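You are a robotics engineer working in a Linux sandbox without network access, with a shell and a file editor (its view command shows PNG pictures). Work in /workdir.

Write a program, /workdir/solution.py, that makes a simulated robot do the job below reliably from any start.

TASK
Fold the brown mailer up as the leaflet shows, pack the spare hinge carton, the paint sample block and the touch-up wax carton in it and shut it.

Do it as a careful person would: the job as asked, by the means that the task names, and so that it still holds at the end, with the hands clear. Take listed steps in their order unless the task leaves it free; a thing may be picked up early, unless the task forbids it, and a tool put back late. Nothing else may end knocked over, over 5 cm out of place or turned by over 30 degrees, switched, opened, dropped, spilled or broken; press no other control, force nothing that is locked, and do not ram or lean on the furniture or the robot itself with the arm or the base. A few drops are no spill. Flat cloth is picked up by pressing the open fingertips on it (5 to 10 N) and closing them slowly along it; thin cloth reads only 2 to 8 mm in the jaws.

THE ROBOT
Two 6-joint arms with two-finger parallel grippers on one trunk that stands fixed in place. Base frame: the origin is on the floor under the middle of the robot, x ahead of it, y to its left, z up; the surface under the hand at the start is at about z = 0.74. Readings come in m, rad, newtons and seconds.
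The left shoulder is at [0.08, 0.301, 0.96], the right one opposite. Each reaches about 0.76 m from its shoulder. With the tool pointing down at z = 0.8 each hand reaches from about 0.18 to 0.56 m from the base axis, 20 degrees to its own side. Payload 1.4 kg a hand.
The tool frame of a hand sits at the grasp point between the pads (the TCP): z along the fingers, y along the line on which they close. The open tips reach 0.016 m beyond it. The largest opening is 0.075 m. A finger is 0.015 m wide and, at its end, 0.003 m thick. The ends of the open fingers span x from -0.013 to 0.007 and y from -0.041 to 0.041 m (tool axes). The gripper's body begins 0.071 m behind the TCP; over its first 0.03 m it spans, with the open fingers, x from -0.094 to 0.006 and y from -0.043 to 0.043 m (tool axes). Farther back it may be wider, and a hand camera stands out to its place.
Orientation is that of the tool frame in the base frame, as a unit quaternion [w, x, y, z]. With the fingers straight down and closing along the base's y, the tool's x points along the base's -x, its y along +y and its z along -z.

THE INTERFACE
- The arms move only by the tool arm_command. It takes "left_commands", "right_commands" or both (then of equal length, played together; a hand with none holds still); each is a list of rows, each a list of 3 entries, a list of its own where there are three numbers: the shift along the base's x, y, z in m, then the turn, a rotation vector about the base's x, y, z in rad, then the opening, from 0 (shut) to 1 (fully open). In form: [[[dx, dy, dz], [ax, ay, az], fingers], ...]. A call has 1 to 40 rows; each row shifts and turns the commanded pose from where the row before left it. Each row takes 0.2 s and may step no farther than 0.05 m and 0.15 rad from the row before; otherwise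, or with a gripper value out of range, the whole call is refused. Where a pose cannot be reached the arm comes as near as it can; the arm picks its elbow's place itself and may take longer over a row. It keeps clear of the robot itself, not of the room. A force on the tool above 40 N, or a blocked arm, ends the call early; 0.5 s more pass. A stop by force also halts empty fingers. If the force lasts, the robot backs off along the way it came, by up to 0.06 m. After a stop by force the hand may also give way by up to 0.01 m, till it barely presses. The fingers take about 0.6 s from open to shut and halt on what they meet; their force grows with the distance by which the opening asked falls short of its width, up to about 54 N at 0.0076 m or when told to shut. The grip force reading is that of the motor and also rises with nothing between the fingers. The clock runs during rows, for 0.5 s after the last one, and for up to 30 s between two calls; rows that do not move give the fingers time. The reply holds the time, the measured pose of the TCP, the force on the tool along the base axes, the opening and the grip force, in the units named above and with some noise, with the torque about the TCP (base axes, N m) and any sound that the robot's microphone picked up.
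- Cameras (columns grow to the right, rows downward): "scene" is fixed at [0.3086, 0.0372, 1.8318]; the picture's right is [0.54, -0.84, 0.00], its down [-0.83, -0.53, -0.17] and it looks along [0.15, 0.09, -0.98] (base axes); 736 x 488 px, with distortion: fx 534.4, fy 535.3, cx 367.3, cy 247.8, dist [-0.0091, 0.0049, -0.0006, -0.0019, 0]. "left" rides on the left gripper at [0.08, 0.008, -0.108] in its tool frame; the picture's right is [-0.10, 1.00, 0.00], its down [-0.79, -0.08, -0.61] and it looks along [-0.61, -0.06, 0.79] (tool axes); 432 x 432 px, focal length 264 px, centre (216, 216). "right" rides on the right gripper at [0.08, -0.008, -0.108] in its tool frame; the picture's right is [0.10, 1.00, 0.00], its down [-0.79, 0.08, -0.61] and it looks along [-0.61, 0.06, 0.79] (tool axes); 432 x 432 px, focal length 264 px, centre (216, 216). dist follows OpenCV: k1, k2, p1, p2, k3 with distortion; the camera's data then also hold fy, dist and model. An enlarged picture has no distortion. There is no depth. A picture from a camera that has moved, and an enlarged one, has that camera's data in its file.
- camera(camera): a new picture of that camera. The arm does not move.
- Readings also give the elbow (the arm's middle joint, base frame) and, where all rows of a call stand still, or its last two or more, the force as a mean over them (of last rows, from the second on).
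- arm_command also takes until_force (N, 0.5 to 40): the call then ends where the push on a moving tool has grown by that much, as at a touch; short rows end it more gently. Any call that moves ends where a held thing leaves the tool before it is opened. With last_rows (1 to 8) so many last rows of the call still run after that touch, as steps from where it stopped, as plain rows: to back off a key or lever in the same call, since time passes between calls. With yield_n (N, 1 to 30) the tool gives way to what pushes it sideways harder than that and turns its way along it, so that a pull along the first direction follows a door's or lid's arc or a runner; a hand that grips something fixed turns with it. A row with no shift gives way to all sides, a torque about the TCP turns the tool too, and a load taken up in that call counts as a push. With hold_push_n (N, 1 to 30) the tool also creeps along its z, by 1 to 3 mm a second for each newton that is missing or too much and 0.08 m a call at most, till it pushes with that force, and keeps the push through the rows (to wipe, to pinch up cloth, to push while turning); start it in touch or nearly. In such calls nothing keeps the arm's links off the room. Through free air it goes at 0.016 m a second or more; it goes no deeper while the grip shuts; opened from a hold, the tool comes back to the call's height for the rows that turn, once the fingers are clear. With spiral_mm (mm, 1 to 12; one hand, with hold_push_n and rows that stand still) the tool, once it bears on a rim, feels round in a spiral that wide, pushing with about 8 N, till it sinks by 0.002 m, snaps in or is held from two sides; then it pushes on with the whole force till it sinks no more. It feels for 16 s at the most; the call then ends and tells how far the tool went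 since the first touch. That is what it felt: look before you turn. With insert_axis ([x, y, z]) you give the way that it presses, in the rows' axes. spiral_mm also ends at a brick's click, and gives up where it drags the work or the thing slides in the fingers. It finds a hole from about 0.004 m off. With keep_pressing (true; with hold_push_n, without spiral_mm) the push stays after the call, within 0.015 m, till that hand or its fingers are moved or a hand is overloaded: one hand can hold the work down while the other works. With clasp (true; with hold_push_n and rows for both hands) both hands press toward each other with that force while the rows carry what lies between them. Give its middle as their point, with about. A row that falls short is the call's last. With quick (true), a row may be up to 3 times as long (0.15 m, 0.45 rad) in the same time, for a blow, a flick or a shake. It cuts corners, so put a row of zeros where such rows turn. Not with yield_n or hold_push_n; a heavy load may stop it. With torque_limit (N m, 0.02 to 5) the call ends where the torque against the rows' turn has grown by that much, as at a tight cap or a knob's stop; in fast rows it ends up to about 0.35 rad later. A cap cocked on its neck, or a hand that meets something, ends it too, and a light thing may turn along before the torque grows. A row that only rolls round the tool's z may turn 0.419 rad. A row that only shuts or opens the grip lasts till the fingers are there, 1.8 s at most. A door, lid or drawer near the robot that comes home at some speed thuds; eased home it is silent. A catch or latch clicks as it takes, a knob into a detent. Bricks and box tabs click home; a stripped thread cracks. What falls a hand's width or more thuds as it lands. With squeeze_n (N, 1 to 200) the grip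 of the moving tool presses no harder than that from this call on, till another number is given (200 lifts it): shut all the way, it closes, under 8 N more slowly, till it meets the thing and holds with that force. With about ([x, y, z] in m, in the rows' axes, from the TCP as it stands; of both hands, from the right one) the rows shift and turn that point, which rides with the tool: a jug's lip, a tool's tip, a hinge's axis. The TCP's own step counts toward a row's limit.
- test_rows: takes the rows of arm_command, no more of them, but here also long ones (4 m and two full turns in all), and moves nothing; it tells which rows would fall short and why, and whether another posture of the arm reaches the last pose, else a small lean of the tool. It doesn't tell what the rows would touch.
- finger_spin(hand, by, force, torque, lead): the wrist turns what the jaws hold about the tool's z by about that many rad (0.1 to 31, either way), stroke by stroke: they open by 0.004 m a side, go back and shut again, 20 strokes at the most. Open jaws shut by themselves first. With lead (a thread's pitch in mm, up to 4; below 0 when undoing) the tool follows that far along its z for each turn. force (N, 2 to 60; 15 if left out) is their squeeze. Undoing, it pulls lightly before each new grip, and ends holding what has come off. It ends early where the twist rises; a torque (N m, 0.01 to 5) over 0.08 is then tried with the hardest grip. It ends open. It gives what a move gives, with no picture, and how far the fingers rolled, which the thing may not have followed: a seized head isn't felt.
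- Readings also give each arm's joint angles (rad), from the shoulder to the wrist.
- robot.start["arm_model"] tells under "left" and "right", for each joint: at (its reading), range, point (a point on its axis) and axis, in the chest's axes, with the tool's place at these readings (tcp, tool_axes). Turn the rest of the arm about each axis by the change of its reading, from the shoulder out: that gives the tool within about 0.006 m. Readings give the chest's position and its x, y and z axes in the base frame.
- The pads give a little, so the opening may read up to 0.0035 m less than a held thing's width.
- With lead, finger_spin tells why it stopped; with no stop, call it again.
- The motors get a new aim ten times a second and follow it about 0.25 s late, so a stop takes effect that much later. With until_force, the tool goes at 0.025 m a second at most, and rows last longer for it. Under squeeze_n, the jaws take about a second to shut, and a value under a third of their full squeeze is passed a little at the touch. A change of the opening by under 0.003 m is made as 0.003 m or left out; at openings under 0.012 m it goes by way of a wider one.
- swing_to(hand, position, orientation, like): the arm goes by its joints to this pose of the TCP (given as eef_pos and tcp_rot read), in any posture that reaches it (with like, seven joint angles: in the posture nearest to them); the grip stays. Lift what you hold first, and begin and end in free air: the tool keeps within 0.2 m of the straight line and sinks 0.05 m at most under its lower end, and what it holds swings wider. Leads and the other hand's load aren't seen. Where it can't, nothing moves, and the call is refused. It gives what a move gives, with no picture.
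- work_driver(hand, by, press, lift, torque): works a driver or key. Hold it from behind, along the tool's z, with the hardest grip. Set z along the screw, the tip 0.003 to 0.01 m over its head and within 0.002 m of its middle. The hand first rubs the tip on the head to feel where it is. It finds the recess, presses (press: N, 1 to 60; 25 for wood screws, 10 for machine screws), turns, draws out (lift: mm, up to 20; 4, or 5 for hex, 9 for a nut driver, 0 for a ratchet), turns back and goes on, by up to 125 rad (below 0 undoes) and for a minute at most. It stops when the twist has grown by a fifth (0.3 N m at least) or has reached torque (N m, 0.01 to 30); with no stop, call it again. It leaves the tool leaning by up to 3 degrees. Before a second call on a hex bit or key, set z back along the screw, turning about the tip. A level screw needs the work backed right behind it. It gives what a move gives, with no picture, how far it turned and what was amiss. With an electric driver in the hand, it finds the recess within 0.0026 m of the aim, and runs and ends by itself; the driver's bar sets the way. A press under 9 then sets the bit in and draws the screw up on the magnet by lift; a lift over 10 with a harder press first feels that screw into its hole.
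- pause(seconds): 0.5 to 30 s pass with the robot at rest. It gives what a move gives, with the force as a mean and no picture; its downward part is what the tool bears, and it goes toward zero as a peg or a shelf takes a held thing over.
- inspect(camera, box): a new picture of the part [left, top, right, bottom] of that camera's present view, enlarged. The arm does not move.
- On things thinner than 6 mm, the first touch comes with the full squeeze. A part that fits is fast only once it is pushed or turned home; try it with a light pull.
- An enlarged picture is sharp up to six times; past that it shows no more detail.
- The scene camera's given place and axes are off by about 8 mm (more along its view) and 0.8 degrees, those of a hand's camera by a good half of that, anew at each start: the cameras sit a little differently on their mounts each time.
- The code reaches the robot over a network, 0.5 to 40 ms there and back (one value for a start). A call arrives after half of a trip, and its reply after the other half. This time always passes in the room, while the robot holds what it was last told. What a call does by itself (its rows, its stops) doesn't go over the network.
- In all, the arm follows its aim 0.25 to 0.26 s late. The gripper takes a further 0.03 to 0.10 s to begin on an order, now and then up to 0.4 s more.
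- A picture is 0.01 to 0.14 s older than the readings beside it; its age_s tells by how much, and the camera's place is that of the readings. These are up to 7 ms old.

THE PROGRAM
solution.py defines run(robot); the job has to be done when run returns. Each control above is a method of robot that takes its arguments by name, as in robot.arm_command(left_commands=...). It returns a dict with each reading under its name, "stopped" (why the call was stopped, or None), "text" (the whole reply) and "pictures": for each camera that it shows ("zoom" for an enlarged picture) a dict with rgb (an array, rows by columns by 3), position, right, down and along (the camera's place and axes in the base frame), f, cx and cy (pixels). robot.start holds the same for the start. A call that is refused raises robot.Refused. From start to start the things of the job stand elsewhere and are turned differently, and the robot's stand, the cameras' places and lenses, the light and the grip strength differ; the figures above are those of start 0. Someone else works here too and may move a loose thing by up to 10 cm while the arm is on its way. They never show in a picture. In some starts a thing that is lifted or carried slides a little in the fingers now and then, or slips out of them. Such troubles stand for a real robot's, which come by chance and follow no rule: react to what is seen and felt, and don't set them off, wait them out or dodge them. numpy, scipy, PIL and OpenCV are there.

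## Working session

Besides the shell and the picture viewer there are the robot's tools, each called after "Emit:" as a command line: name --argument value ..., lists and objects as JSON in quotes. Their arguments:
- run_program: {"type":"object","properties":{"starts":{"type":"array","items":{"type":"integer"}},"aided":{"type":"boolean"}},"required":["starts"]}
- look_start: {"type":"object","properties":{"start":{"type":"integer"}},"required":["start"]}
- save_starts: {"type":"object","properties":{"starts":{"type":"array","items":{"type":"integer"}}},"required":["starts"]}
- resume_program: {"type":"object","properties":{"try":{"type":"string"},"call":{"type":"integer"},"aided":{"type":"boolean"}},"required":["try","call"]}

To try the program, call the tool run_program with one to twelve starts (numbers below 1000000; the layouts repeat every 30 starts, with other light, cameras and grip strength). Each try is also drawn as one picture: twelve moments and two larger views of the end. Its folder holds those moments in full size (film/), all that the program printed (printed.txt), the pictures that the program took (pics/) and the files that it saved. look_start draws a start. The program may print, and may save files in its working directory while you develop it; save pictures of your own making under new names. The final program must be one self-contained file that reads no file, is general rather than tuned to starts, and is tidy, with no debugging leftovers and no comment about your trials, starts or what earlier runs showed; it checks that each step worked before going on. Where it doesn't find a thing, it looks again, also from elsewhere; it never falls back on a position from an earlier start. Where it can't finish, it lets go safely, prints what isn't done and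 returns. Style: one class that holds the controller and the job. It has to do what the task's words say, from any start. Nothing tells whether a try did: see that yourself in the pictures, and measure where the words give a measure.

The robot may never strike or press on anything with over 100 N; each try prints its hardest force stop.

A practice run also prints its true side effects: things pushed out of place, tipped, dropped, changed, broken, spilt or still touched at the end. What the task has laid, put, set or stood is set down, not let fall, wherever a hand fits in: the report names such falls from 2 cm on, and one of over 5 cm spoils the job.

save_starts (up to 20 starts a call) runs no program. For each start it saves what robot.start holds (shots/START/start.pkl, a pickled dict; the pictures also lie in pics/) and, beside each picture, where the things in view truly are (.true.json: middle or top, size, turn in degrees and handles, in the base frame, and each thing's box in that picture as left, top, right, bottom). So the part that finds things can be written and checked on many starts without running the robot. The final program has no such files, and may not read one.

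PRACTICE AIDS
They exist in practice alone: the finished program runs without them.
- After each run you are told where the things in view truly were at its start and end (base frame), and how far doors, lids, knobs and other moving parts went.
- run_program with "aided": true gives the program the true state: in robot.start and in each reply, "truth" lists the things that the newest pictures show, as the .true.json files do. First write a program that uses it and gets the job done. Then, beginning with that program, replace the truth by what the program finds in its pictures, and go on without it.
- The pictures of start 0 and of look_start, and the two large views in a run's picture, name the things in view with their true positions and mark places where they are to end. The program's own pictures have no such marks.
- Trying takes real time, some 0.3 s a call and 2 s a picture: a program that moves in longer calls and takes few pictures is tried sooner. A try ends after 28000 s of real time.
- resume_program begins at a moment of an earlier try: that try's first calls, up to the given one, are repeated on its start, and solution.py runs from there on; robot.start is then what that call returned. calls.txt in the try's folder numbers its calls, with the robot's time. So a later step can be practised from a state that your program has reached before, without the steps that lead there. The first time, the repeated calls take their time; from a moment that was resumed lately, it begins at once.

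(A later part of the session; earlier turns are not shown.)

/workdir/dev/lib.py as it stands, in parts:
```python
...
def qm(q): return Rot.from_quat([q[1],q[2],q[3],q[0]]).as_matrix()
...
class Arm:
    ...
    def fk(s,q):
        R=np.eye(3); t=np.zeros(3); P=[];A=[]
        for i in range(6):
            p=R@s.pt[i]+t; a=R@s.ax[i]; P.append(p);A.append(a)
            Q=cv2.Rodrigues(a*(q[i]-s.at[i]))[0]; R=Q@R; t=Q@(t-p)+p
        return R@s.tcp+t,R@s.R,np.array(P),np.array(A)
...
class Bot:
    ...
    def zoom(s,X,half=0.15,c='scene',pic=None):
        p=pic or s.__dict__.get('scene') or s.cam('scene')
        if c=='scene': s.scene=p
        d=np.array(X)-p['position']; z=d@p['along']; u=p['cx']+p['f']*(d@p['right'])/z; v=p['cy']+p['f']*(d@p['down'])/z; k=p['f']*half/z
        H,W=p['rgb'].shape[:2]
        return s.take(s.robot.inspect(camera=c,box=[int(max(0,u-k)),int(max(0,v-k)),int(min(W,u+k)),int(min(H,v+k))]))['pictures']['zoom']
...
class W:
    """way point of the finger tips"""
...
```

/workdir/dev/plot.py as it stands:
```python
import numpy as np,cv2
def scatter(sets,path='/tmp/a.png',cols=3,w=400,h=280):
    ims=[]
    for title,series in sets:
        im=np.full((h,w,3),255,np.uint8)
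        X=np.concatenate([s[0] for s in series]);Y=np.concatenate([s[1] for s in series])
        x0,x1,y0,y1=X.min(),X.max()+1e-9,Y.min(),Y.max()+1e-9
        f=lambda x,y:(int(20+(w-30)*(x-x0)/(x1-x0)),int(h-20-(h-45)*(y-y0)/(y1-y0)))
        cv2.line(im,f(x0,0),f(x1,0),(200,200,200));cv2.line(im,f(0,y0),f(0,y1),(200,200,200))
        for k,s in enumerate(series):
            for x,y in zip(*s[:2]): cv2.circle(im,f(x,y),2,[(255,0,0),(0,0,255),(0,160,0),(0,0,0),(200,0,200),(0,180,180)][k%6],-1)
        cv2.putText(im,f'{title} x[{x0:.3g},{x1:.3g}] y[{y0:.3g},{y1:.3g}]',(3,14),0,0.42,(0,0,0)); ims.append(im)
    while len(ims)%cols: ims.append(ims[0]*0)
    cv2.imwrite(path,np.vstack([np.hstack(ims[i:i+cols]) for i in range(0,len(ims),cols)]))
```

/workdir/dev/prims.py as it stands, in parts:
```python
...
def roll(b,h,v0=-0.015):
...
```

Emit:
run_program --starts '[3,7,16]' --aided true

```text
start 3: the program ran to its end; ended at 163 s after 140 calls; force stops 0; side effects: none; picture: runs/114_start3/film.png
truly, at the start (base frame, m): brown mailer middle [0.428, -0.028, 0.741], turned -24.0 degrees; spare hinge carton middle [0.576, 0.367, 0.75], turned 3.0 degrees; brown mailer inside top [0.429, -0.024, 0.743], turned -24.0 degrees; paint sample block middle [0.341, 0.324, 0.748], turned -26.0 degrees; touch-up wax carton middle [0.352, -0.255, 0.749], turned -93.0 degrees; brown mailer left front ear middle [0.274, -0.061, 0.741], turned to -0.0 degrees (shut 90.0, open 0.0); brown mailer front wall middle [0.39, -0.114, 0.741], turned to 0.0 degrees (shut 90.0, open 0.0); brown mailer left outer wall middle [0.304, 0.027, 0.741], turned to -0.0 degrees (shut 90.0, open 0.0); brown mailer left wall top middle [0.271, 0.042, 0.741],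 turned to 0.0 degrees (shut 90.0, open 0.0); brown mailer left inner wall middle [0.239, 0.057, 0.741], turned to -0.0 degrees (shut 90.0, open 0.0); brown mailer right front ear middle [0.506, -0.165, 0.741], turned to -0.0 degrees (shut 90.0, open 0.0); brown mailer left back ear middle [0.349, 0.109, 0.741], turned to 0.0 degrees (shut 90.0, open 0.0); brown mailer back wall middle [0.466, 0.058, 0.741], turned to -0.0 degrees (shut 90.0, open 0.0); brown mailer right outer wall middle [0.552, -0.084, 0.741], turned to 0.0 degrees (shut 90.0, open 0.0); brown mailer right wall top middle [0.585, -0.098, 0.741], turned to 0.0 degrees (shut 90.0, open 0.0); brown mailer right back ear middle [0.582, 0.004, 0.741], turned to 0.0 degrees (shut 90.0, open 0.0)
truly, at the end (base frame, m): brown mailer middle [0.428, -0.028, 0.741], turned -24.0 degrees; spare hinge carton middle [0.576, 0.367, 0.75], turned 3.0 degrees; brown mailer inside top [0.429, -0.024, 0.743], turned -24.0 degrees; paint sample block middle [0.341, 0.324, 0.748], turned -26.0 degrees; touch-up wax carton middle [0.352, -0.255, 0.749], turned -93.0 degrees; brown mailer left lid wing middle [0.398, 0.19, 0.741], turned to 0.0 degrees (shut 90.0, open 0.0); brown mailer tuck flap middle [0.54, 0.223, 0.741], turned to -0.0 degrees (shut 90.0, open 0.0); brown mailer front wall middle [0.39, -0.114, 0.741], turned to 0.0 degrees (shut 90.0, open 0.0); brown mailer right front ear middle [0.506, -0.165, 0.741], turned to -0.0 degrees (shut 90.0, open 0.0); brown mailer left back ear middle [0.349, 0.109, 0.741], turned to 0.0 degrees (shut 90.0, open 0.0); brown mailer lid middle [0.504, 0.142, 0.741], turned to -0.0 degrees (shut 90.0, open 0.0); brown mailer left front ear middle [0.274, -0.061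, 0.741], turned to -0.0 degrees (shut 90.0, open 0.0); brown mailer back wall middle [0.466, 0.058, 0.741], turned to -0.0 degrees (shut 90.0, open 0.0); brown mailer left inner wall middle [0.239, 0.057, 0.741], turned to -0.0 degrees (shut 90.0, open 0.0); brown mailer left wall top middle [0.271, 0.042, 0.741], turned to 0.0 degrees (shut 90.0, open 0.0); brown mailer left outer wall middle [0.304, 0.027, 0.741], turned to -0.0 degrees (shut 90.0, open 0.0)
truly, parts that move: brown mailer left front ear turns from 90 (shut) to 0 (open) degrees: -0 at the start, -0 to -0 on the way, -0 at the end; brown mailer front wall turns from 90 (shut) to 0 (open) degrees: 0 at the start, 0 to 0 on the way, 0 at the end; brown mailer left outer wall turns from 90 (shut) to 0 (open) degrees: -0 at the start, -0 to -0 on the way, -0 at the end; brown mailer left wall top turns from 90 (shut) to 0 (open) degrees: 0 at the start, 0 to 0 on the way, 0 at the end; brown mailer left inner wall turns from 90 (shut) to 0 (open) degrees: -0 at the start, -0 to -0 on the way, -0 at the end; brown mailer right front ear turns from 90 (shut) to 0 (open) degrees: -0 at the start, -0 to -0 on the way, -0 at the end; brown mailer left back ear turns from 90 (shut) to 0 (open) degrees: 0 at the start, 0 to 0 on the way, 0 at the end; brown mailer back wall turns from 90 (shut) to 0 (open) degrees: -0 at the start, -0 to -0 on the way, -0 at the end

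start 7: the program ran to its end; ended at 161 s after 140 calls; force stops 0; side effects: none; picture: runs/114_start7/film.png
truly, at the start (base frame, m): brown mailer middle [0.407, -0.081, 0.741], turned 144.0 degrees; spare hinge carton middle [0.469, 0.294, 0.75], turned 81.0 degrees; brown mailer inside top [0.405, -0.084, 0.743], turned 144.0 degrees; paint sample block middle [0.297, 0.293, 0.748], turned 91.0 degrees; touch-up wax carton middle [0.405, -0.455, 0.749], turned -51.0 degrees; brown mailer right front ear middle [0.36, 0.07, 0.741], turned to -0.0 degrees (shut 90.0, open 0.0); brown mailer right wall top middle [0.269, 0.021, 0.741], turned to 0.0 degrees (shut 90.0, open 0.0); brown mailer right inner wall middle [0.24, 0.042, 0.741], turned to 0.0 degrees (shut 90.0, open 0.0); brown mailer right outer wall middle [0.298, 0.0, 0.741], turned to 0.0 degrees (shut 90.0, open 0.0); brown mailer front wall middle [0.463, -0.005, 0.741], turned to 0.0 degrees (shut 90.0, open 0.0); brown mailer right back ear middle [0.25, -0.08, 0.741], turned to 0.0 degrees (shut 90.0, open 0.0); brown mailer right lid wing middle [0.202, -0.162, 0.741], turned to 0.0 degrees (shut 90.0, open 0.0); brown mailer back wall middle [0.351, -0.156, 0.741], turned to -0.0 degrees (shut 90.0, open 0.0); brown mailer lid middle [0.296, -0.231, 0.741], turned to -0.0 degrees (shut 90.0, open 0.0); brown mailer tuck flap middle [0.244, -0.302, 0.741], turned to -0.0 degrees (shut 90.0, open 0.0); brown mailer left lid wing middle [0.389, -0.3, 0.741], turned to 0.0 degrees (shut 90.0, open 0.0)
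truly, at the end (base frame, m): brown mailer middle [0.407, -0.081, 0.741], turned 144.0 degrees; spare hinge carton middle [0.469, 0.294, 0.75], turned 81.0 degrees; brown mailer inside top [0.405, -0.084, 0.743], turned 144.0 degrees; paint sample block middle [0.297, 0.293, 0.748], turned 91.0 degrees; touch-up wax carton middle [0.405, -0.455, 0.749], turned -51.0 degrees; brown mailer left lid wing middle [0.389, -0.3, 0.741], turned to 0.0 degrees (shut 90.0, open 0.0); brown mailer tuck flap middle [0.244, -0.302, 0.741], turned to -0.0 degrees (shut 90.0, open 0.0); brown mailer lid middle [0.296, -0.231, 0.741], turned to -0.0 degrees (shut 90.0, open 0.0); brown mailer left back ear middle [0.455, -0.231, 0.741], turned to 0.0 degrees (shut 90.0, open 0.0); brown mailer back wall middle [0.351, -0.156, 0.741], turned to -0.0 degrees (shut 90.0, open 0.0); brown mailer right lid wing middle [0.202, -0.162, 0.741], turned to 0.0 degrees (shut 90.0, open 0.0); brown mailer left outer wall middle [0.517, -0.161, 0.741], turned to 0.0 degrees (shut 90.0, open 0.0); brown mailer left wall top middle [0.545, -0.183, 0.741], turned to 0.0 degrees (shut 90.0, open 0.0); brown mailer left inner wall middle [0.574, -0.204, 0.741], turned to 0.0 degrees (shut 90.0, open 0.0); brown mailer right front ear middle [0.36, 0.07, 0.741], turned to -0.0 degrees (shut 90.0, open 0.0); brown mailer right back ear middle [0.25, -0.08, 0.741], turned to 0.0 degrees (shut 90.0, open 0.0)
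truly, parts that move: brown mailer right front ear turns from 90 (shut) to 0 (open) degrees: -0 at the start, -0 to -0 on the way, -0 at the end; brown mailer right wall top turns from 90 (shut) to 0 (open) degrees: 0 at the start, 0 to 0 on the way, 0 at the end; brown mailer right inner wall turns from 90 (shut) to 0 (open) degrees: 0 at the start, 0 to 0 on the way, 0 at the end; brown mailer right outer wall turns from 90 (shut) to 0 (open) degrees: 0 at the start, 0 to 0 on the way, 0 at the end; brown mailer front wall turns from 90 (shut) to 0 (open) degrees: 0 at the start, 0 to 0 on the way, 0 at the end; brown mailer right back ear turns from 90 (shut) to 0 (open) degrees: 0 at the start, 0 to 0 on the way, 0 at the end; brown mailer right lid wing turns from 90 (shut) to 0 (open) degrees: 0 at the start, 0 to 0 on the way, 0 at the end; brown mailer back wall turns from 90 (shut) to 0 (open) degrees: -0 at the start, -0 to -0 on the way, -0 at the end
IKtight None right 0.04 3

start 16: the program ran to its end; ended at 162 s after 140 calls; force stops 0; side effects: none; picture: runs/114_start16/film.png
truly, at the start (base frame, m): brown mailer middle [0.429, -0.071, 0.741], turned 0.0 degrees; spare hinge carton middle [0.408, 0.501, 0.75], turned -63.0 degrees; brown mailer inside top [0.429, -0.067, 0.743], turned 0.0 degrees; paint sample block middle [0.252, 0.528, 0.748], turned -93.0 degrees; touch-up wax carton middle [0.399, -0.301, 0.749], turned 15.0 degrees; brown mailer left wall top middle [0.257, -0.071, 0.741], turned to 0.0 degrees (shut 90.0, open 0.0); brown mailer left outer wall middle [0.293, -0.071, 0.741], turned to 0.0 degrees (shut 90.0, open 0.0); brown mailer left inner wall middle [0.222, -0.071, 0.741], turned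 to 0.0 degrees (shut 90.0, open 0.0); brown mailer left back ear middle [0.301, 0.021, 0.741], turned to 0.0 degrees (shut 90.0, open 0.0); brown mailer left front ear middle [0.302, -0.164, 0.741], turned to -0.0 degrees (shut 90.0, open 0.0); brown mailer back wall middle [0.429, 0.023, 0.741], turned to -0.0 degrees (shut 90.0, open 0.0); brown mailer left lid wing middle [0.312, 0.116, 0.741], turned to 0.0 degrees (shut 90.0, open 0.0); brown mailer front wall middle [0.429, -0.165, 0.741], turned to 0.0 degrees (shut 90.0, open 0.0); brown mailer lid middle [0.429, 0.115, 0.741], turned to -0.0 degrees (shut 90.0, open 0.0); brown mailer right outer wall middle [0.565, -0.071, 0.741], turned to 0.0 degrees (shut 90.0, open 0.0); brown mailer right back ear middle [0.556, 0.022, 0.741], turned to 0.0 degrees (shut 90.0, open 0.0)
truly, at the end (base frame, m): brown mailer middle [0.429, -0.071, 0.741], turned 0.0 degrees; spare hinge carton middle [0.408, 0.501, 0.75], turned -63.0 degrees; brown mailer inside top [0.429, -0.067, 0.743], turned 0.0 degrees; paint sample block middle [0.252, 0.528, 0.748], turned -93.0 degrees; touch-up wax carton middle [0.399, -0.301, 0.749], turned 15.0 degrees; brown mailer tuck flap middle [0.429, 0.204, 0.741], turned to -0.0 degrees (shut 90.0, open 0.0); brown mailer left front ear middle [0.302, -0.164, 0.741], turned to -0.0 degrees (shut 90.0, open 0.0); brown mailer front wall middle [0.429, -0.165, 0.741], turned to 0.0 degrees (shut 90.0, open 0.0); brown mailer left lid wing middle [0.312, 0.116, 0.741], turned to 0.0 degrees (shut 90.0, open 0.0); brown mailer lid middle [0.429, 0.115, 0.741], turned to -0.0 degrees (shut 90.0, open 0.0); brown mailer right front ear middle [0.557, -0.163, 0.741], turned to -0.0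 degrees (shut 90.0, open 0.0); brown mailer left outer wall middle [0.293, -0.071, 0.741], turned to 0.0 degrees (shut 90.0, open 0.0); brown mailer left wall top middle [0.257, -0.071, 0.741], turned to 0.0 degrees (shut 90.0, open 0.0); brown mailer right lid wing middle [0.545, 0.116, 0.741], turned to 0.0 degrees (shut 90.0, open 0.0); brown mailer left inner wall middle [0.222, -0.071, 0.741], turned to 0.0 degrees (shut 90.0, open 0.0); brown mailer left back ear middle [0.301, 0.021, 0.741], turned to 0.0 degrees (shut 90.0, open 0.0)
truly, parts that move: brown mailer left wall top turns from 90 (shut) to 0 (open) degrees: 0 at the start, 0 to 0 on the way, 0 at the end; brown mailer left outer wall turns from 90 (shut) to 0 (open) degrees: 0 at the start, 0 to 0 on the way, 0 at the end; brown mailer left inner wall turns from 90 (shut) to 0 (open) degrees: 0 at the start, 0 to 0 on the way, 0 at the end; brown mailer left back ear turns from 90 (shut) to 0 (open) degrees: 0 at the start, 0 to 0 on the way, 0 at the end; brown mailer left front ear turns from 90 (shut) to 0 (open) degrees: -0 at the start, -0 to -0 on the way, -0 at the end; brown mailer back wall turns from 90 (shut) to 0 (open) degrees: -0 at the start, -0 to -0 on the way, -0 at the end; brown mailer left lid wing turns from 90 (shut) to 0 (open) degrees: 0 at the start, 0 to 0 on the way, 0 at the end; brown mailer front wall turns from 90 (shut) to 0 (open) degrees: 0 at the start, 0 to 0 on the way, 0 at the end
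```

```bash
ls -la --time-style=full-iso /workdir/runs/114*/log.pkl
```

```text
-rw-r--r-- 1 agent agent 29346505 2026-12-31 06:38:43.479167741 +0000 /workdir/runs/114_start16/log.pkl
-rw-r--r-- 1 agent agent 29345187 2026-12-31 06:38:46.347167862 +0000 /workdir/runs/114_start3/log.pkl
-rw-r--r-- 1 agent agent 29346595 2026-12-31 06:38:50.363168032 +0000 /workdir/runs/114_start7/log.pkl
```

```bash
cd /workdir
mkdir -p src; cat > src/head.py <<'E'
"""Folds a roll-end mailer from its flat blank, packs three things into it and shuts it.

Mailer frame: u runs along the long walls, v from the front wall toward the lid, z up from the table.
Lengths are in metres and angles in degrees, unless a name says otherwise.
"""
import math
from types import SimpleNamespace

import cv2
import numpy as np
from scipy.ndimage import gaussian_filter1d
from scipy.spatial.transform import Rotation

X, Y, Z = np.eye(3)
HANDS = ('left', 'right')
TABLE = 0.74
TIP = 0.016
CARD = 0.003

# The blank, in mm: parent, a point on the crease, the way the panel runs from it, and its outline.
EAR = [(100, 64.5), (154, 64.8), (157, 68), (157, 109), (132, 122.5), (100, 124.5)]
WING = [(92, 128), (107, 131), (122, 142), (136, 158), (147, 178), (147, 219), (92, 238)]
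PANELS = {
    'base': (None, (0, 0), (0, 1), [(-103.2, -61.5), (103.2, -61.5), (103.2, 61.5), (-103.2, 61.5)]),
    'front': ('base', (0, -61.5), (0, -1), [(-100, -61.5), (100, -61.5), (100, -126), (-100, -126)]),
    'back': ('base', (0, 61.5), (0, 1), [(-100, 61.5), (100, 61.5), (100, 126.3), (-100, 126.3)]),
    'lid': ('back', (0, 126.3), (0, 1), [(-92, 126.3), (92, 126.3), (92, 246.1), (-92, 246.1)]),
    'flap': ('lid', (0, 246.1), (0, 1), [(-87, 246.1), (87, 246.1), (87, 285), (82, 298), (69, 303),
                                         (-69, 303), (-82, 298), (-87, 285)]),
    **{name + side: (parent if parent in ('base', 'front', 'back', 'lid') else parent + side,
                     (s * crease, 0), (s, 0), [(s * u, v) for u, v in outline])
       for side, s in (('-', -1), ('+', 1))
       for name, parent, crease, outline in (
           ('front ear', 'front', 100, [(u, -v) for u, v in EAR]),
           ('back ear', 'back', 100, EAR),
           ('wing', 'lid', 92, WING),
           ('outer', 'base', 103.2, [(103.2, -62.8), (168.2, -62.8), (168.2, 62.8), (103.2, 62.8)]),
           ('top', 'outer', 168.2, [(168.2, -59.5), (175.2, -59.5), (175.2, 59.5), (168.2, 59.5)]),
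           ('inner', 'top', 175.2, [(175.2, -59.5), (237.7, -56.5), (237.7, 56.5), (175.2, 59.5)]))}}
NAMES = list(PANELS)
CUT, CREASE, SLOT = range(3)


def sin(a):
    return np.sin(np.radians(a))


def cos(a):
    return np.cos(np.radians(a))


def unit(v):
    return np.asarray(v, float) / np.linalg.norm(v, axis=-1, keepdims=True)


def spin(vector):
    """The rotation matrix of a rotation vector in rad."""
    return cv2.Rodrigues(np.asarray(vector, float))[0]


def turn(axis, angle):
    return spin(unit(axis) * math.radians(angle))


def rotvec(R):
    return Rotation.from_matrix(R).as_rotvec()


def dots(a, b):
    return (a * b).sum(-1)
E
cat > src/sight.py <<'E'
    # ---- Seeing the mailer ----

    def cut_pieces(self):
        """Cuts the blank's edges, creases and slots into short pieces that can be sought in a picture."""
        rows, self.sides = [], []
        for k, (parent, hinge, out, outline) in enumerate(PANELS.values()):
            corners = np.array(outline, float)
            children = [c for c in PANELS.values() if c[0] == NAMES[k]]
            sides = []
            for a, b in zip(corners, np.roll(corners, -1, 0)):
                normal = unit([b[1] - a[1], a[0] - b[0]])
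                normal *= np.sign(normal @ (a - corners.mean(0)))
                sides.append([*normal, -normal @ a / 1000])
                own = parent and normal @ out < -0.999
                if not own and any(normal @ c[2] > 0.999 for c in children):
                    continue
                count = round(np.linalg.norm(b - a) / 20)
                for i in range(count):
                    p, q = (a + (b - a) * (i + f) / count for f in (0.06, 0.94))
                    notch = NAMES[k] == 'front' and not own and min(abs(p[0]), abs(q[0])) < 10
                    if not notch:
                        rows.append([k, CREASE if own else CUT, *p, *q, *normal])
            self.sides.append(sides + sides[:1] * (8 - len(sides)))
        rows += [[0, SLOT, u, v - 12, u, v + 12, 1, 0] for u in (-96.8, 96.8) for v in (-32.4, 32.4)]
        rows = np.array(rows)
        self.sides = np.array(self.sides)
        self.owner, self.kind = rows[:, :2].T.astype(int)
        self.ends = np.pad(rows[:, 2:6].reshape(-1, 2, 2) / 1000, ((0, 0), (0, 0), (0, 1)))
        self.outward = np.pad(rows[:, 6:], ((0, 0), (0, 1)))
        self.parent = np.array([NAMES.index(p[0] or 'base') for p in PANELS.values()])
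        self.hinge = np.array([[*p[1], 0] for p in PANELS.values()]) / 1000
        self.axis = np.cross([[*p[2], 0] for p in PANELS.values()], Z)
        self.carries = np.eye(len(NAMES))
        for k in range(1, len(NAMES)):
            self.carries[k] += self.carries[self.parent[k]]

    def panel_frames(self, box):
        """The place of every panel for the state box: u, v, z of the base, its yaw and two tilts, then the folds."""
        R = [turn(Z, box[3]) @ spin(np.radians([box[4], box[5], 0]))]
        t = [box[:3] + (TABLE + CARD / 2) * Z]
        for k in range(1, len(NAMES)):
            Q, up = turn(self.axis[k], box[5 + k]), self.parent[k]
            R.append(R[up] @ Q)
            t.append(t[up] + R[up] @ (self.hinge[k] - Q @ self.hinge[k]))
        return np.array(R), np.array(t)

    def hidden(self, points, eye, R, t):
        """Which points a panel hides from the eye."""
        p = np.einsum('pkj,kji->pki', points[:, None] - t, R)
        e = np.einsum('kj,kji->ki', eye - t, R)
        share = p[..., 2] / (p[..., 2] - e[:, 2] + 1e-12)
        hit = p + share[..., None] * (e - p)
        hit[..., 2] = 1
        inside = np.einsum('pki,ksi->pks', hit, self.sides).max(2) < 0.0003
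        return (inside & (share < 1) & (share * np.linalg.norm(e - p, axis=2) > 0.0045)).any(1)

    def lines(self, view, box):
        """The pieces that the camera should see: where they lie in the picture and how they should look."""
        R, t = self.panel_frames(box)
        own, kind, crease = self.owner, self.kind, self.kind == CREASE
        ends = np.einsum('nij,nej->nei', R[own], self.ends) + t[own, None]
        middle, along = ends.mean(1), unit(ends[:, 1] - ends[:, 0])
        ray = unit(view.eye - middle)
        face, other = R[own, :, 2], R[self.parent[own], :, 2]
        outward = np.einsum('nij,nj->ni', R[own], self.outward)
        across = unit(np.cross(along, ray))
        fold = box[5 + own]
        front, behind = dots(face, ray) > 0, dots(other, ray) > 0
        band = (kind == SLOT) | ((kind == CUT) & (dots(outward, ray) > 0.1))
        flat = crease & (np.abs(fold) < 25)
        shift = face * np.where(front, CARD / 2, -CARD / 2)[:, None] * (~band | (kind == SLOT))[:, None]
        inner = unit(face + other + 1e-9) * np.sign(fold + 1e-9)[:, None]
        hollow = (front == (fold > 0)) & (behind == (fold > 0))
        reach = CARD / 2 * np.where(hollow, 1 / np.maximum(cos(fold / 2), 0.4), -1)
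        shift[crease & ~flat] = (inner * reach[:, None])[crease & ~flat]
        width = np.where(kind == SLOT, 0.004 * dots(outward, across), CARD * dots(face, across))
        width = np.abs(np.where(flat, 0.008 * dots(outward, across), width))
        ends, middle = ends + shift[:, None], middle + shift
        local = (ends - view.eye) @ view.axes
        depth = np.maximum(local[..., 2], 0.01)
        pixels = view.f * local[..., :2] / depth[..., None] + view.centre
        size = np.array(view.shade.shape[::-1])
        keep = (depth.min(1) > 0.03) & ((pixels > 2) & (pixels < size - 3)).all((1, 2))
        keep &= (np.linalg.norm(pixels[:, 1] - pixels[:, 0], axis=1) > 6) & (front | ~(flat | (kind == SLOT)))
        keep[keep] = ~self.hidden(middle[keep], view.eye, R, t)
        pixels, middle, depth = pixels[keep], middle[keep], depth[keep].mean(1)
        normal = unit(pixels[:, 1] - pixels[:, 0])[:, ::-1] * [1, -1]
        slope = np.c_[normal, -dots(normal, pixels.mean(1) - view.centre) / view.f]
        slope = (slope * view.f / depth[:, None]) @ view.axes.T
        pivots, axes = np.einsum('kij,kj->ki', R, self.hinge) + t, np.einsum('kij,kj->ki', R, self.axis)
        folds = dots(np.cross(middle[:, None] - pivots, slope[:, None]), axes) * self.carries[own[keep]]
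        turns = np.cross(middle - t[0], slope) @ np.stack([Z, R[0, :, 0], R[0, :, 1]], 1)
        return SimpleNamespace(
            piece=np.flatnonzero(keep), pixels=pixels, normal=normal, band=band[keep], flat=flat[keep],
            width=width[keep] * view.f / depth, by_box=np.c_[slope, np.radians(np.c_[turns, folds[:, 1:]])],
            by_eye=-np.c_[slope, np.cross(middle - view.eye, slope)], blur=np.where(crease[keep], 0.0005, 0.0003) * view.f / depth)

    @staticmethod
    def evidence(view, lines, reach):
        """For each line and each sideways offset up to reach pixels: how much likelier than chance it lies there."""
        pad = 12
        offsets = np.arange(-reach - pad, reach + pad + 1)
        a, b = lines.pixels[:, :1], lines.pixels[:, 1:]
        grid = (a + np.linspace(0, 1, 14)[:, None] * (b - a))[:, :, None] + offsets[:, None] * lines.normal[:, None, None]
        grid = (grid - 0.5).astype(np.float32).reshape(-1, len(offsets), 2)
        shade, blind = (cv2.remap(im, grid, None, cv2.INTER_LINEAR, borderValue=1).reshape(len(a), 14, -1)
                        for im in (view.shade, view.blind))
        slope = np.gradient(shade, axis=2)
        trimmed = np.sort(slope, axis=1)[:, 2:-2].mean(1)
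        step = np.abs(trimmed - gaussian_filter1d(trimmed, 4, axis=1))
        busy = np.abs(slope).mean(1)
        busy = np.maximum(busy - np.median(busy, axis=1, keepdims=True), 0)
        rows, at = np.arange(len(a))[:, None], np.arange(pad, len(offsets) - pad)

        def aside(table, by):
            x = at + by[:, None]
            i = np.floor(x).astype(int)
            return table[rows, i] * (i + 1 - x) + table[rows, i + 1] * (x - i)

        half = np.clip(lines.width / 2, 1, pad - 2)
        band = np.sqrt(aside(busy, half) * aside(busy, -half))
        level = gaussian_filter1d(shade.mean(1), 0.8, axis=1)
        valley = np.maximum(np.minimum(aside(level, half + 1), aside(level, -half - 1)) - level[:, at], 0)
        strength = np.where(lines.flat[:, None], np.minimum(valley / 0.015, 2.2),
                            np.where(lines.band[:, None], np.maximum(band / 0.012, np.minimum(valley / 0.03, 3)), step[:, at] / 0.004))
        score = np.log1p(strength ** 2) ** 2
        seen = blind.max(1)[:, at] < 0.5
        usual = ((score * seen).sum(1, keepdims=True) + 10) / (seen.sum(1, keepdims=True) + 10)
        return np.where(seen, 0.25 + 0.75 * score / usual, 1)

    @staticmethod
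    def best_match(odds, slopes, blur, start, tries):
        """The change of the unknowns (in units of their spread) that puts most lines on edges."""
        reach, count = odds.shape[1] // 2, slopes.shape[1]
        offsets, rows = np.arange(-reach, reach + 1.0), np.arange(len(odds))
        x = start + np.random.default_rng(0).normal(size=(tries, count)) * (np.arange(tries) > 0)[:, None]
        widths = [w for w in (6, 4, 2.5, 1.5) if w < reach / 3.5] + [0.9]
        for width in widths:
            mass = gaussian_filter1d(odds, width, axis=1, mode='nearest')
            pull = gaussian_filter1d(odds * offsets, width, axis=1, mode='nearest') / mass
            for _ in range(4):
                i = np.clip(np.round(x @ slopes.T).astype(int) + reach, 0, 2 * reach)
                weight = (1 - 0.25 / mass[rows, i]) / (0.4 * width ** 2 + blur ** 2) / 2
                weighted = slopes.T * weight[:, None]
                stiffness = weighted @ slopes + np.eye(count)
                x = np.linalg.solve(stiffness, weighted @ pull[rows, i][..., None])[..., 0]
        i = np.clip(np.round(x @ slopes.T).astype(int) + reach, 0, 2 * reach)
        gain = np.log(mass[rows, i])
        best = np.argmax(gain.sum(1) / 2 - dots(x, x) / 2)
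        return x[best], stiffness[best], gain[best], pull[rows, i[best]] - slopes @ x[best]

    @staticmethod
    def prepare(picture):
        """A picture as the fit needs it: log brightness, and a mask of the grippers, which show nothing."""
        rgb = np.asarray(picture['rgb'], np.float32)
        soft = cv2.GaussianBlur(rgb, (0, 0), 1.5)
        grey = (soft[..., 0] < 1.22 * soft[..., 2] + 3) & (soft.max(2) < 105)
        blind = cv2.dilate(cv2.morphologyEx(grey.astype(np.uint8), cv2.MORPH_OPEN, np.ones((5, 5))), np.ones((9, 9)))
        return SimpleNamespace(
            rgb=rgb, shade=cv2.GaussianBlur(np.log(rgb.mean(2) + 12), (0, 0), 0.6), blind=blind.astype(np.float32),
            eye=np.array(picture['position'], float), f=picture['f'], centre=np.array([picture['cx'], picture['cy']]),
            axes=Rotation.from_matrix(np.array([picture[k] for k in ('right', 'down', 'along')]).T).as_matrix())

    def fit(self, view, box, box_spread, eye_spread, skip=()):
        """Moves the camera and the mailer's state till the model lies on the picture's edges.

        The columns of the two spreads are the same independent unknowns, each of unit variance."""
        eye, axes = view.eye, view.axes
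        x = np.zeros(box_spread.shape[1])
        for stage in range(4):
            move = eye_spread @ x
            view.eye, view.axes = eye + move[:3], spin(move[3:]) @ axes
            lines = self.lines(view, box + box_spread @ x)
            if len(lines.piece) < 4:
                return None
            slopes = lines.by_box @ box_spread + lines.by_eye @ eye_spread
            reach = int(np.clip(3 * np.percentile(np.linalg.norm(slopes, axis=1), 80), 10, 45)) if stage == 0 else 16 - 2 * stage
            odds = self.evidence(view, lines, reach)
            odds[np.isin(self.owner[lines.piece], skip)] = 1
            x, stiffness, gain, miss = self.best_match(odds, slopes, lines.blur, x, (96, 8, 1, 1)[stage])
E
echo
```

```text
(no output)
```

```bash
cd /workdir; python3 - <<'E'
s=open('src/sight.py').read()
a=s.index("    @staticmethod\n    def best_match"); b=s.index("    @staticmethod\n    def prepare")
s=s[:a]+'''    @staticmethod
    def best_match(odds, slopes, blur, start, tries, scatter):
        """The unknowns, in units of their spread, that put most lines on edges; the lines were drawn for start."""
        reach, count = odds.shape[1] // 2, len(start)
        offsets, rows = np.arange(-reach, reach + 1.0), np.arange(len(odds))
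        x = start + scatter * np.random.default_rng(0).normal(size=(tries, count)) * (np.arange(tries) > 0)[:, None]
        for width in [w for w in (6, 4, 2.5, 1.5) if w < reach / 4] + [0.9]:
            mass = gaussian_filter1d(odds, width, axis=1, mode='nearest')
            edge = gaussian_filter1d(odds - 0.24, width, axis=1, mode='nearest')
            pull = gaussian_filter1d((odds - 0.24) * offsets, width, axis=1, mode='nearest') / edge
            for _ in range(5):
                at = (x - start) @ slopes.T
                i = np.clip(np.round(at).astype(int) + reach, 0, 2 * reach)
                weight = (edge / (mass + 1))[rows, i] * (np.abs(at) < reach) / (0.6 * width ** 2 + blur ** 2)
                weighted = slopes.T * weight[:, None]
                stiffness = weighted @ slopes + np.eye(count)
                x = np.linalg.solve(stiffness, weighted @ (pull[rows, i] + slopes @ start)[..., None])[..., 0]
        gain = np.log(mass[rows, i]) * (np.abs(at) < reach)
        best = np.argmax(gain.sum(1) - dots(x, x) / 2)
        return x[best], stiffness[best], gain[best], pull[rows, i[best]] - at[best]

'''+s[b:]
a=s.index("            x, stiffness, gain, miss = self.best_match")
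s=s[:a]+'''            x, stiffness, gain, miss = self.best_match(odds, slopes, lines.blur, x, *((128, 1), (16, 0.3), (1, 0), (1, 0))[stage])
        move = eye_spread @ x
        view.eye, view.axes = eye + move[:3], spin(move[3:]) @ axes
        return SimpleNamespace(x=x, stiffness=stiffness, box=box + box_spread @ x, lines=lines, gain=gain, miss=miss,
                               score=gain.sum() - x @ x / 2)
'''
open('src/sight.py','w').write(s)
E
cat > dev/vis.py <<'E'
"""offline helpers for the vision part"""
import pickle,glob,time,sys,numpy as np,cv2
from PIL import Image,ImageDraw
np.set_printoptions(precision=2,suppress=True,linewidth=200)
def load(parts=('sight',)):
    ns={}; exec(compile(open('/workdir/src/head.py').read()+'\nclass V:\n'+''.join(open(f'/workdir/src/{p}.py').read() for p in parts),'src','exec'),ns)
    v=ns['V'].__new__(ns['V']); v.cut_pieces(); return v,ns
TN={'front':'front wall','back':'back wall','lid':'lid','flap':'tuck flap'}
for s,w in(('-','left'),('+','right')):
    for a,b in(('front ear','front ear'),('back ear','back ear'),('wing','lid wing'),('outer','outer wall'),('top','wall top'),('inner','inner wall')): TN[a+s]=w+' '+b
def true_box(T,NAMES):
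    m=T['brown mailer']
    return np.array([*m['centre'][:2],0,m['yaw'],0,0]+[T.get(TN[n],{'now':0})['now'] for n in NAMES[1:]],float)
def draw(view,f,k=2,text=''):
    im=Image.fromarray(np.clip(view.rgb*1.25,0,255).astype(np.uint8)); im=im.resize((int(im.width*k),int(im.height*k)),Image.LANCZOS); d=ImageDraw.Draw(im)
    if f is not None:
        for p,g in zip(f.lines.pixels,f.gain): d.line([*(p[0]*k),*((p[0]+0.6*(p[1]-p[0]))*k)],fill=(0,255,0) if g>0.4 else (255,0,0) if g<-0.4 else (0,120,255))
    d.text((3,3),text,fill=(255,255,0)); return im
def sheet(ims,cols,out='/tmp/a.png'):
    w=max(i.width for i in ims); h=max(i.height for i in ims); W=Image.new('RGB',(w*cols,h*-(-len(ims)//cols)))
    for i,im in enumerate(ims): W.paste(im,(i%cols*w,i//cols*h))
    W.save(out)
E
cat > dev/cal1.py <<'E'
from vis import *
v,ns=load(); out={}; ims=[]
for st in(3,7,16):
    m,log=pickle.load(open(f'/workdir/runs/114_start{st}/log.pkl','rb')); res=[]
    box=true_box(log[-1]['T'],ns['NAMES'])
    for i,e in enumerate(log):
        if e['cam']=='scene': continue
        view=v.prepare(e['pic']); e0,a0=view.eye.copy(),view.axes.copy(); t=time.time()
        if e['cam']=='zoom': E=np.diag([0.012]*3+[0.016]*3)
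        else:
            h=e['cam']; tcp=np.array(e['r'][h+'_eef_pos']); R=ns['Rotation'].from_quat(np.roll(e['r'][h+'_tcp_rot'],-1)).as_matrix()
            E=np.zeros((6,7)); E[:3,:3]=0.007*np.eye(3); piv=tcp+R@[-0.044,0,-0.06]
            for j,(a,sg) in enumerate(zip([*np.eye(3),R[:,2]],[0.025]*3+[0.06])): E[:,3+j]=sg*np.r_[np.cross(a,e0-piv),a]
        f=v.fit(view,box,np.zeros((len(box),E.shape[1])),E); t=time.time()-t
        if f is None: print(st,i,'none'); continue
        res.append((i,view.eye,view.axes,f.score,len(f.gain),(f.gain>0.4).sum(),f.stiffness,E,f.lines.piece,f.miss,f.gain))
        txt='%d %d %s sc%.0f %d/%d'%(st,i,e['cam'],f.score,(f.gain>0.4).sum(),len(f.gain))
        if st==3 and i<16: print(txt,'%.2fs'%t,1000*(view.eye-e0),np.degrees(ns['rotvec'](view.axes@a0.T)))
        if st==3 and e['cam']!='zoom': ims.append(draw(view,f,1,txt))
    out[st]=res; print(st,[int(r[3]) for r in res])
pickle.dump(out,open('/tmp/cal.pkl','wb')); sheet(ims[:12],4)
E
cd dev; python3 cal1.py
```

```text
3 1 left sc20 21/30 0.02s [-6.63  6.06 -4.2 ] [ 0.45 -3.64  1.65]
3 2 right sc145 139/200 0.06s [-5.24  5.42 -5.42] [ 1.09 -0.27  0.03]
3 3 zoom sc194 172/211 0.07s [ 4.86  7.16 -8.72] [-0.99 -0.3   0.33]
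3 4 right sc108 123/173 0.05s [ 0.91 -5.24 -7.92] [0.96 0.11 0.28]
3 5 right sc68 71/94 0.03s [-2.75 -1.89 -5.77] [-0.24 -0.51  0.25]
3 6 right sc76 74/104 0.04s [-3.65 -1.38 -5.74] [ 1.12 -1.29 -0.31]
3 7 right sc92 97/136 0.04s [-3.66 -1.9  -9.05] [0.46 0.15 0.4 ]
3 8 right sc74 76/106 0.03s [-0.38  5.91  0.37] [0.71 0.09 0.36]
3 9 right sc73 84/113 0.04s [-2.34  1.53 -5.91] [ 1.31  0.09 -0.23]
3 10 right sc69 85/125 0.04s [-4.77 -1.76 -6.91] [ 0.66 -0.27 -0.14]
3 11 right sc114 127/196 0.05s [-5.55  0.1  -8.86] [1.27 0.05 0.09]
3 12 right sc81 93/137 0.04s [ -3.55   0.05 -10.04] [0.49 0.52 0.32]
3 13 right sc57 68/107 0.04s [ 0.5  5.5 -0.7] [ 0.95 -0.47  0.16]
3 14 right sc49 53/75 0.03s [0.29 3.37 0.81] [ 0.66 -0.48  1.31]
3 15 right sc86 90/125 0.03s [-2.57  4.48  0.13] [ 1.19 -0.64  0.46]
3 [19, 144, 194, 108, 67, 75, 92, 74, 72, 69, 114, 80, 57, 48, 86, 91, 33, 87, 83, 57, 147, 81, 56, 118, 116, 105, 88, 101, 65, 98, 112, 75, 110, 109, 72, 67, 96, 61, 54, 64, 41, 86, 70, 72, 87, 53, 64, 195]
7 [81, 164, 180, 105, 56, 69, 85, 85, 47, 68, 36, 45, 96, 35, 38, 104, 89, 94, 104, 97, 62, 60, 88, 63, 67, 83, 122, 89, 60, 52, 82, 62, 97, 132, 73, 124, 44, 101, 117, 93, 138, 92, 108, 108, 98, 109, 40, 186]
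16 [4, 99, 179, 82, 56, 44, 31, 67, 83, 76, 46, 76, 109, 76, 34, 24, 68, 53, 72, 78, 51, 101, 60, 48, 69, 43, 102, 135, 110, 73, 97, 89, 152, 97, 96, 60, 89, 90, 77, 75, 69, 70, 103, 72, 44, 30, 119, 186]
```

View /tmp/a.png

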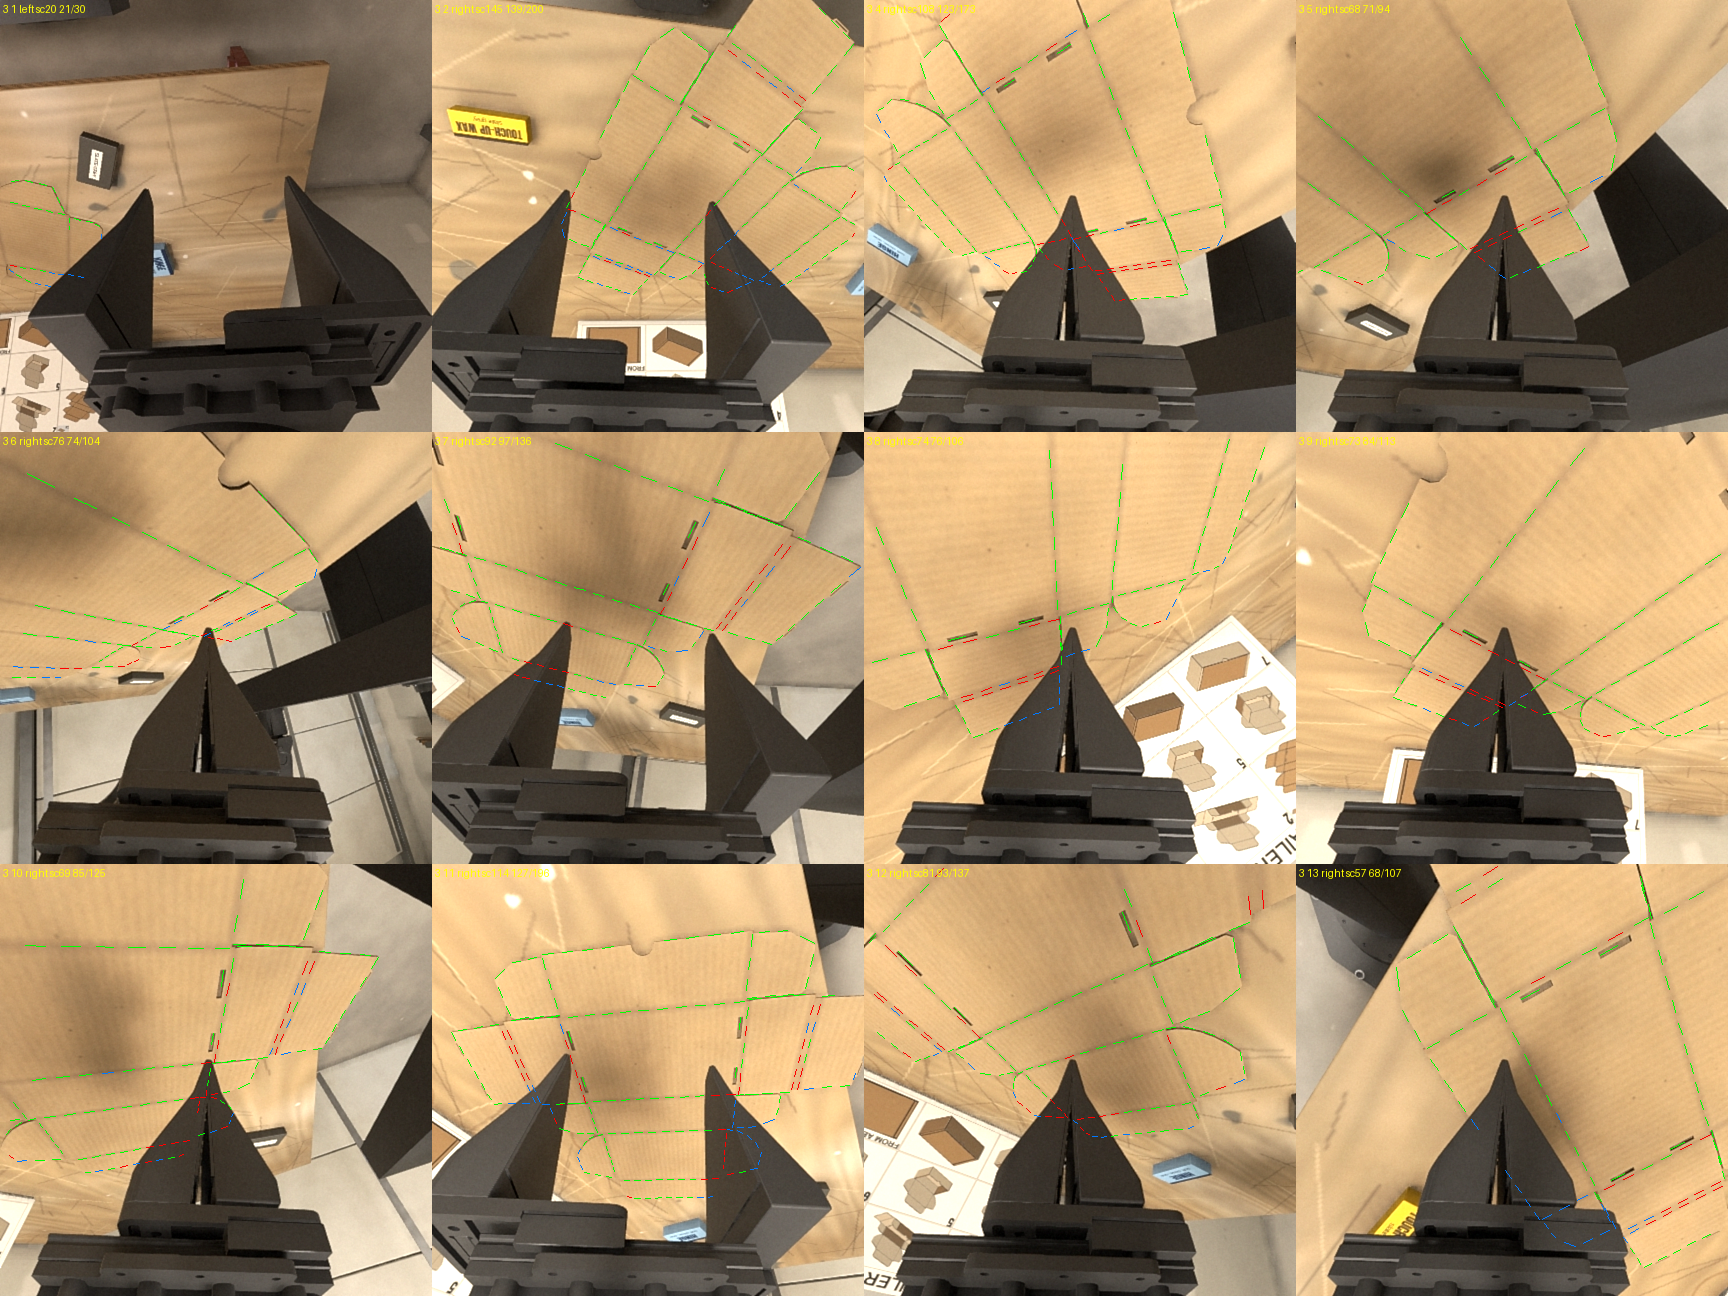

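```bash
cd /workdir/dev; cat > cal2.py <<'E'
from vis import *
sys.path.insert(0,'/workdir/dev'); import lib
v,ns=load(); out=pickle.load(open('/tmp/cal.pkl','rb')); rotvec=ns['rotvec']
def skew(a): return np.cross(np.eye(3),a)
def data(st):
    m,log=pickle.load(open(f'/workdir/runs/114_start{st}/log.pkl','rb')); A={h:lib.Arm(m[h]) for h in('left','right')}; D=[]; prev={}
    c=np.array(log[-1]['T']['brown mailer']['centre'])
    for i,eye,axes,sc,n,ng,S,E,*_ in out[st]:
        e=log[i]; h=e['cam']
        if h=='zoom': continue
        q=np.array(e['r'][h+'_joint angles'])[A[h].idx]; dq=q-prev.get(h,q); prev[h]=q
        if sc<45: continue
        vw=v.prepare(e['pic']); y=np.r_[eye-vw.eye,rotvec(axes@vw.axes.T)]
        p,R,P,Ax=A[h].fk(q); J=np.r_[np.cross(Ax,vw.eye-P).T,Ax.T]
        C=E@np.linalg.inv(S)@E.T
        tcp=np.array(e['r'][h+'_eef_pos']); Rr=lib.qm(e['r'][h+'_tcp_rot'])
        g=lambda x:np.cross(Ax,x-P)@[0,0,-9.81]
        tau=np.array([g(p+R@[-0.04,0,-0.09]),g(P[3])*(np.arange(6)<3),g(P[2])*(np.arange(6)<2),g(p+R@[0.08,0,-0.11])])
        M=np.zeros((6,6)); M[:3,:3]=R; M[3:,3:]=R
        B=np.zeros((6,3)); B[0,0]=B[1,1]=1; B[:3,2]=np.cross([0,0,1],vw.eye-c); B[5,2]=1
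        T=np.eye(6); T[:3,3:]=-skew(tcp+0.016*Rr[:,2]-vw.eye)
        T[:3,3:]=np.array([np.cross(a,tcp+0.016*Rr[:,2]-vw.eye) for a in np.eye(3)]).T
        D.append(dict(h=h,q=q,dq=dq,y=y,J=J,C=C,tau=tau,M=M,B=B,T=T,fk=np.r_[tcp-p,rotvec(Rr@R.T)],i=i,st=st))
    return D
ALL=sum((data(s) for s in(3,7,16)),[]); pickle.dump(ALL,open('/tmp/all.pkl','wb'))
print('read vs model fk mm/deg',np.abs([d['fk'] for d in ALL]).max(0)*([1000]*3+[57.3]*3))
for st in(3,7,16):
  for h in('left','right'):
    D=[d for d in ALL if d['st']==st and d['h']==h]; t=np.array([d['T']@d['y'] for d in D])*([1000]*3+[57.3]*3)
    print(st,h,'tip err mean',t.mean(0),'sd',t.std(0))
def solve(feat,prior,verbose=False,noise=(0.0005,0.002)):
    cols={}; rows=[]
    for d in ALL:
        f={('b',d['st'],d['h'],j):d['J'][:,j] for j in range(6)}
        f.update({('m' if j<3 else 'mr',d['st'],d['h'],j):d['M'][:,j] for j in range(6)}); f.update({('box',d['st'],j):d['B'][:,j]*(1,1,10)[j] for j in range(3)})
        f.update(feat(d)); rows.append(f)
        for k in f: cols.setdefault(k,len(cols))
    sg=np.array([prior[k[0]] for k in cols]); H=np.diag(1/sg**2); g=np.zeros(len(cols)); As=[]
    for d,f in zip(ALL,rows):
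        A=np.zeros((6,len(cols)))
        for k,x in f.items(): A[:,cols[k]]=x
        W=np.linalg.inv(d['C']+np.diag([noise[0]**2]*3+[noise[1]**2]*3)); H+=A.T@W@A; g+=A.T@W@d['y']; As.append(A)
    x=np.linalg.solve(H,g); res=np.array([d['T']@(d['y']-A@x) for d,A in zip(ALL,As)])*([1000]*3+[57.3]*3)
    print('resid sd',res.std(0),'max',np.abs(res).max(0))
    for d,A in zip(ALL,As): d['res']=d['y']-A@x
    if verbose:
        G={}
        for k,i in cols.items(): G.setdefault(k[:-1],[]).append(x[i]*1000)
        for k,a in G.items(): print(k,np.array(a))
P={'b':0.02,'m':0.004,'mr':0.01,'box':0.0005,'g':0.1,'s':0.02,'d':0.02,'gs':0.1}
if __name__=='__main__':
    solve(lambda d:{},P)
    G=lambda d:{('g',j):d['J'][:,j]*(d['tau'][0]*0.8+d['tau'][1]*0.7+d['tau'][2]*0.8)[j] for j in range(6)}
    solve(G,P)
    S=lambda d:{('s',j):d['J'][:,j]*np.tanh((d['tau'][0]*0.8+d['tau'][1]*0.7+d['tau'][2]*0.8)[j]/0.05) for j in range(6)}
    Dr=lambda d:{('d',j):d['J'][:,j]*np.sign(d['dq'][j]) for j in range(6)}
    solve(lambda d:{**G(d),**S(d)},P); solve(lambda d:{**G(d),**S(d),**Dr(d)},P,True)
E
python3 cal2.py
```

```text
read vs model fk mm/deg [0.7278 0.6637 0.7317 0.1541 0.1706 0.1942]
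3 left tip err mean [-1.59   -6.0379  5.0844 -2.6988 -2.743   1.3885] sd [2.622  3.8304 4.1166 0.7672 0.6564 0.4227]
3 right tip err mean [-1.6391  0.7757 -5.493   0.6813 -0.1614  0.2774] sd [2.8187 4.3333 3.4737 0.4151 0.423  0.4258]
7 left tip err mean [-3.4539  2.9941 -1.1568  0.2254 -0.7191 -0.4944] sd [3.4494 3.6872 1.9982 0.3354 0.3967 0.2695]
7 right tip err mean [-3.23   -7.827   0.1255 -0.1511  1.7692 -1.5633] sd [1.9387 5.2431 3.905  0.6868 0.3722 0.3063]
16 left tip err mean [-2.1147 -1.72   -3.4039 -2.3437  1.1475  2.6853] sd [5.659  4.736  5.6476 0.4325 0.7084 0.6131]
16 right tip err mean [  0.2217 -14.4266  -5.3021  -0.3062   4.3598  -3.6988] sd [2.8168 4.9258 6.8064 0.8883 0.7169 0.9696]
resid sd [1.2913 1.4315 1.3139 0.335  0.327  0.2506] max [5.4034 3.757  3.3651 1.1667 0.8714 0.6524]
resid sd [1.1232 1.4364 1.2878 0.3228 0.2486 0.2464] max [4.3077 4.0211 3.3157 1.2978 0.7766 0.6423]
resid sd [1.144  1.3966 1.2744 0.3091 0.2434 0.2463] max [4.0225 3.807  3.2301 1.2756 0.6857 0.664 ]
resid sd [1.1104 1.1124 1.2344 0.3046 0.2381 0.2156] max [4.2981 3.342  3.4942 1.2963 0.6643 0.5382]
('b', 3, 'right') [-19.92     8.1395 -15.1905 -13.7611 -18.205   -0.6207]
('m', 3, 'right') [2.8537 3.8341 4.998 ]
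('mr', 3, 'right') [-0.4261  5.9303 -6.1328]
('box', 3) [-6.5403  3.0218  1.7249]
('g',) [ 0.      0.7552  0.6635  7.5733 -4.5691  7.1642]
('s',) [ 0.     -8.1045  6.8928  2.5626  2.8293 -6.0133]
('d',) [-2.4429 -0.9176 -0.079  -1.1137 -1.3145 -1.0321]
('b', 3, 'left') [  0.4831 -17.9393  20.0754 -80.6544 -20.0262   9.1373]
('m', 3, 'left') [-1.1581 -1.3119 -3.2963]
('mr', 3, 'left') [-1.0459  3.4374 -1.67  ]
('b', 7, 'left') [  1.1936  -2.3429   5.6932 -16.7186  -3.3034 -20.8033]
('m', 7, 'left') [ 4.9654 -2.287  -2.0645]
('mr', 7, 'left') [-4.0642  6.7842  7.047 ]
('box', 7) [2.4835 0.7042 1.7926]
('b', 7, 'right') [-20.0744   3.6038 -13.8773  28.3846 -13.7632  26.3134]
('m', 7, 'right') [2.8194 4.5744 0.7109]
('mr', 7, 'right') [-0.4037  0.1918  2.3131]
('b', 16, 'right') [-46.1184  13.5442 -14.2926  56.7531 -35.0934  42.3068]
('m', 16, 'right') [1.5318 2.304  1.3061]
('mr', 16, 'right') [ 4.8883 -4.069   7.0341]
('box', 16) [4.7833 3.9964 1.9336]
('b', 16, 'left') [ -6.4273 -13.1097  24.4845 -30.8053 -40.7222  26.445 ]
('m', 16, 'left') [-5.4925 -3.2362  2.9279]
('mr', 16, 'left') [ 7.0438 -0.3312 -4.3384]
```

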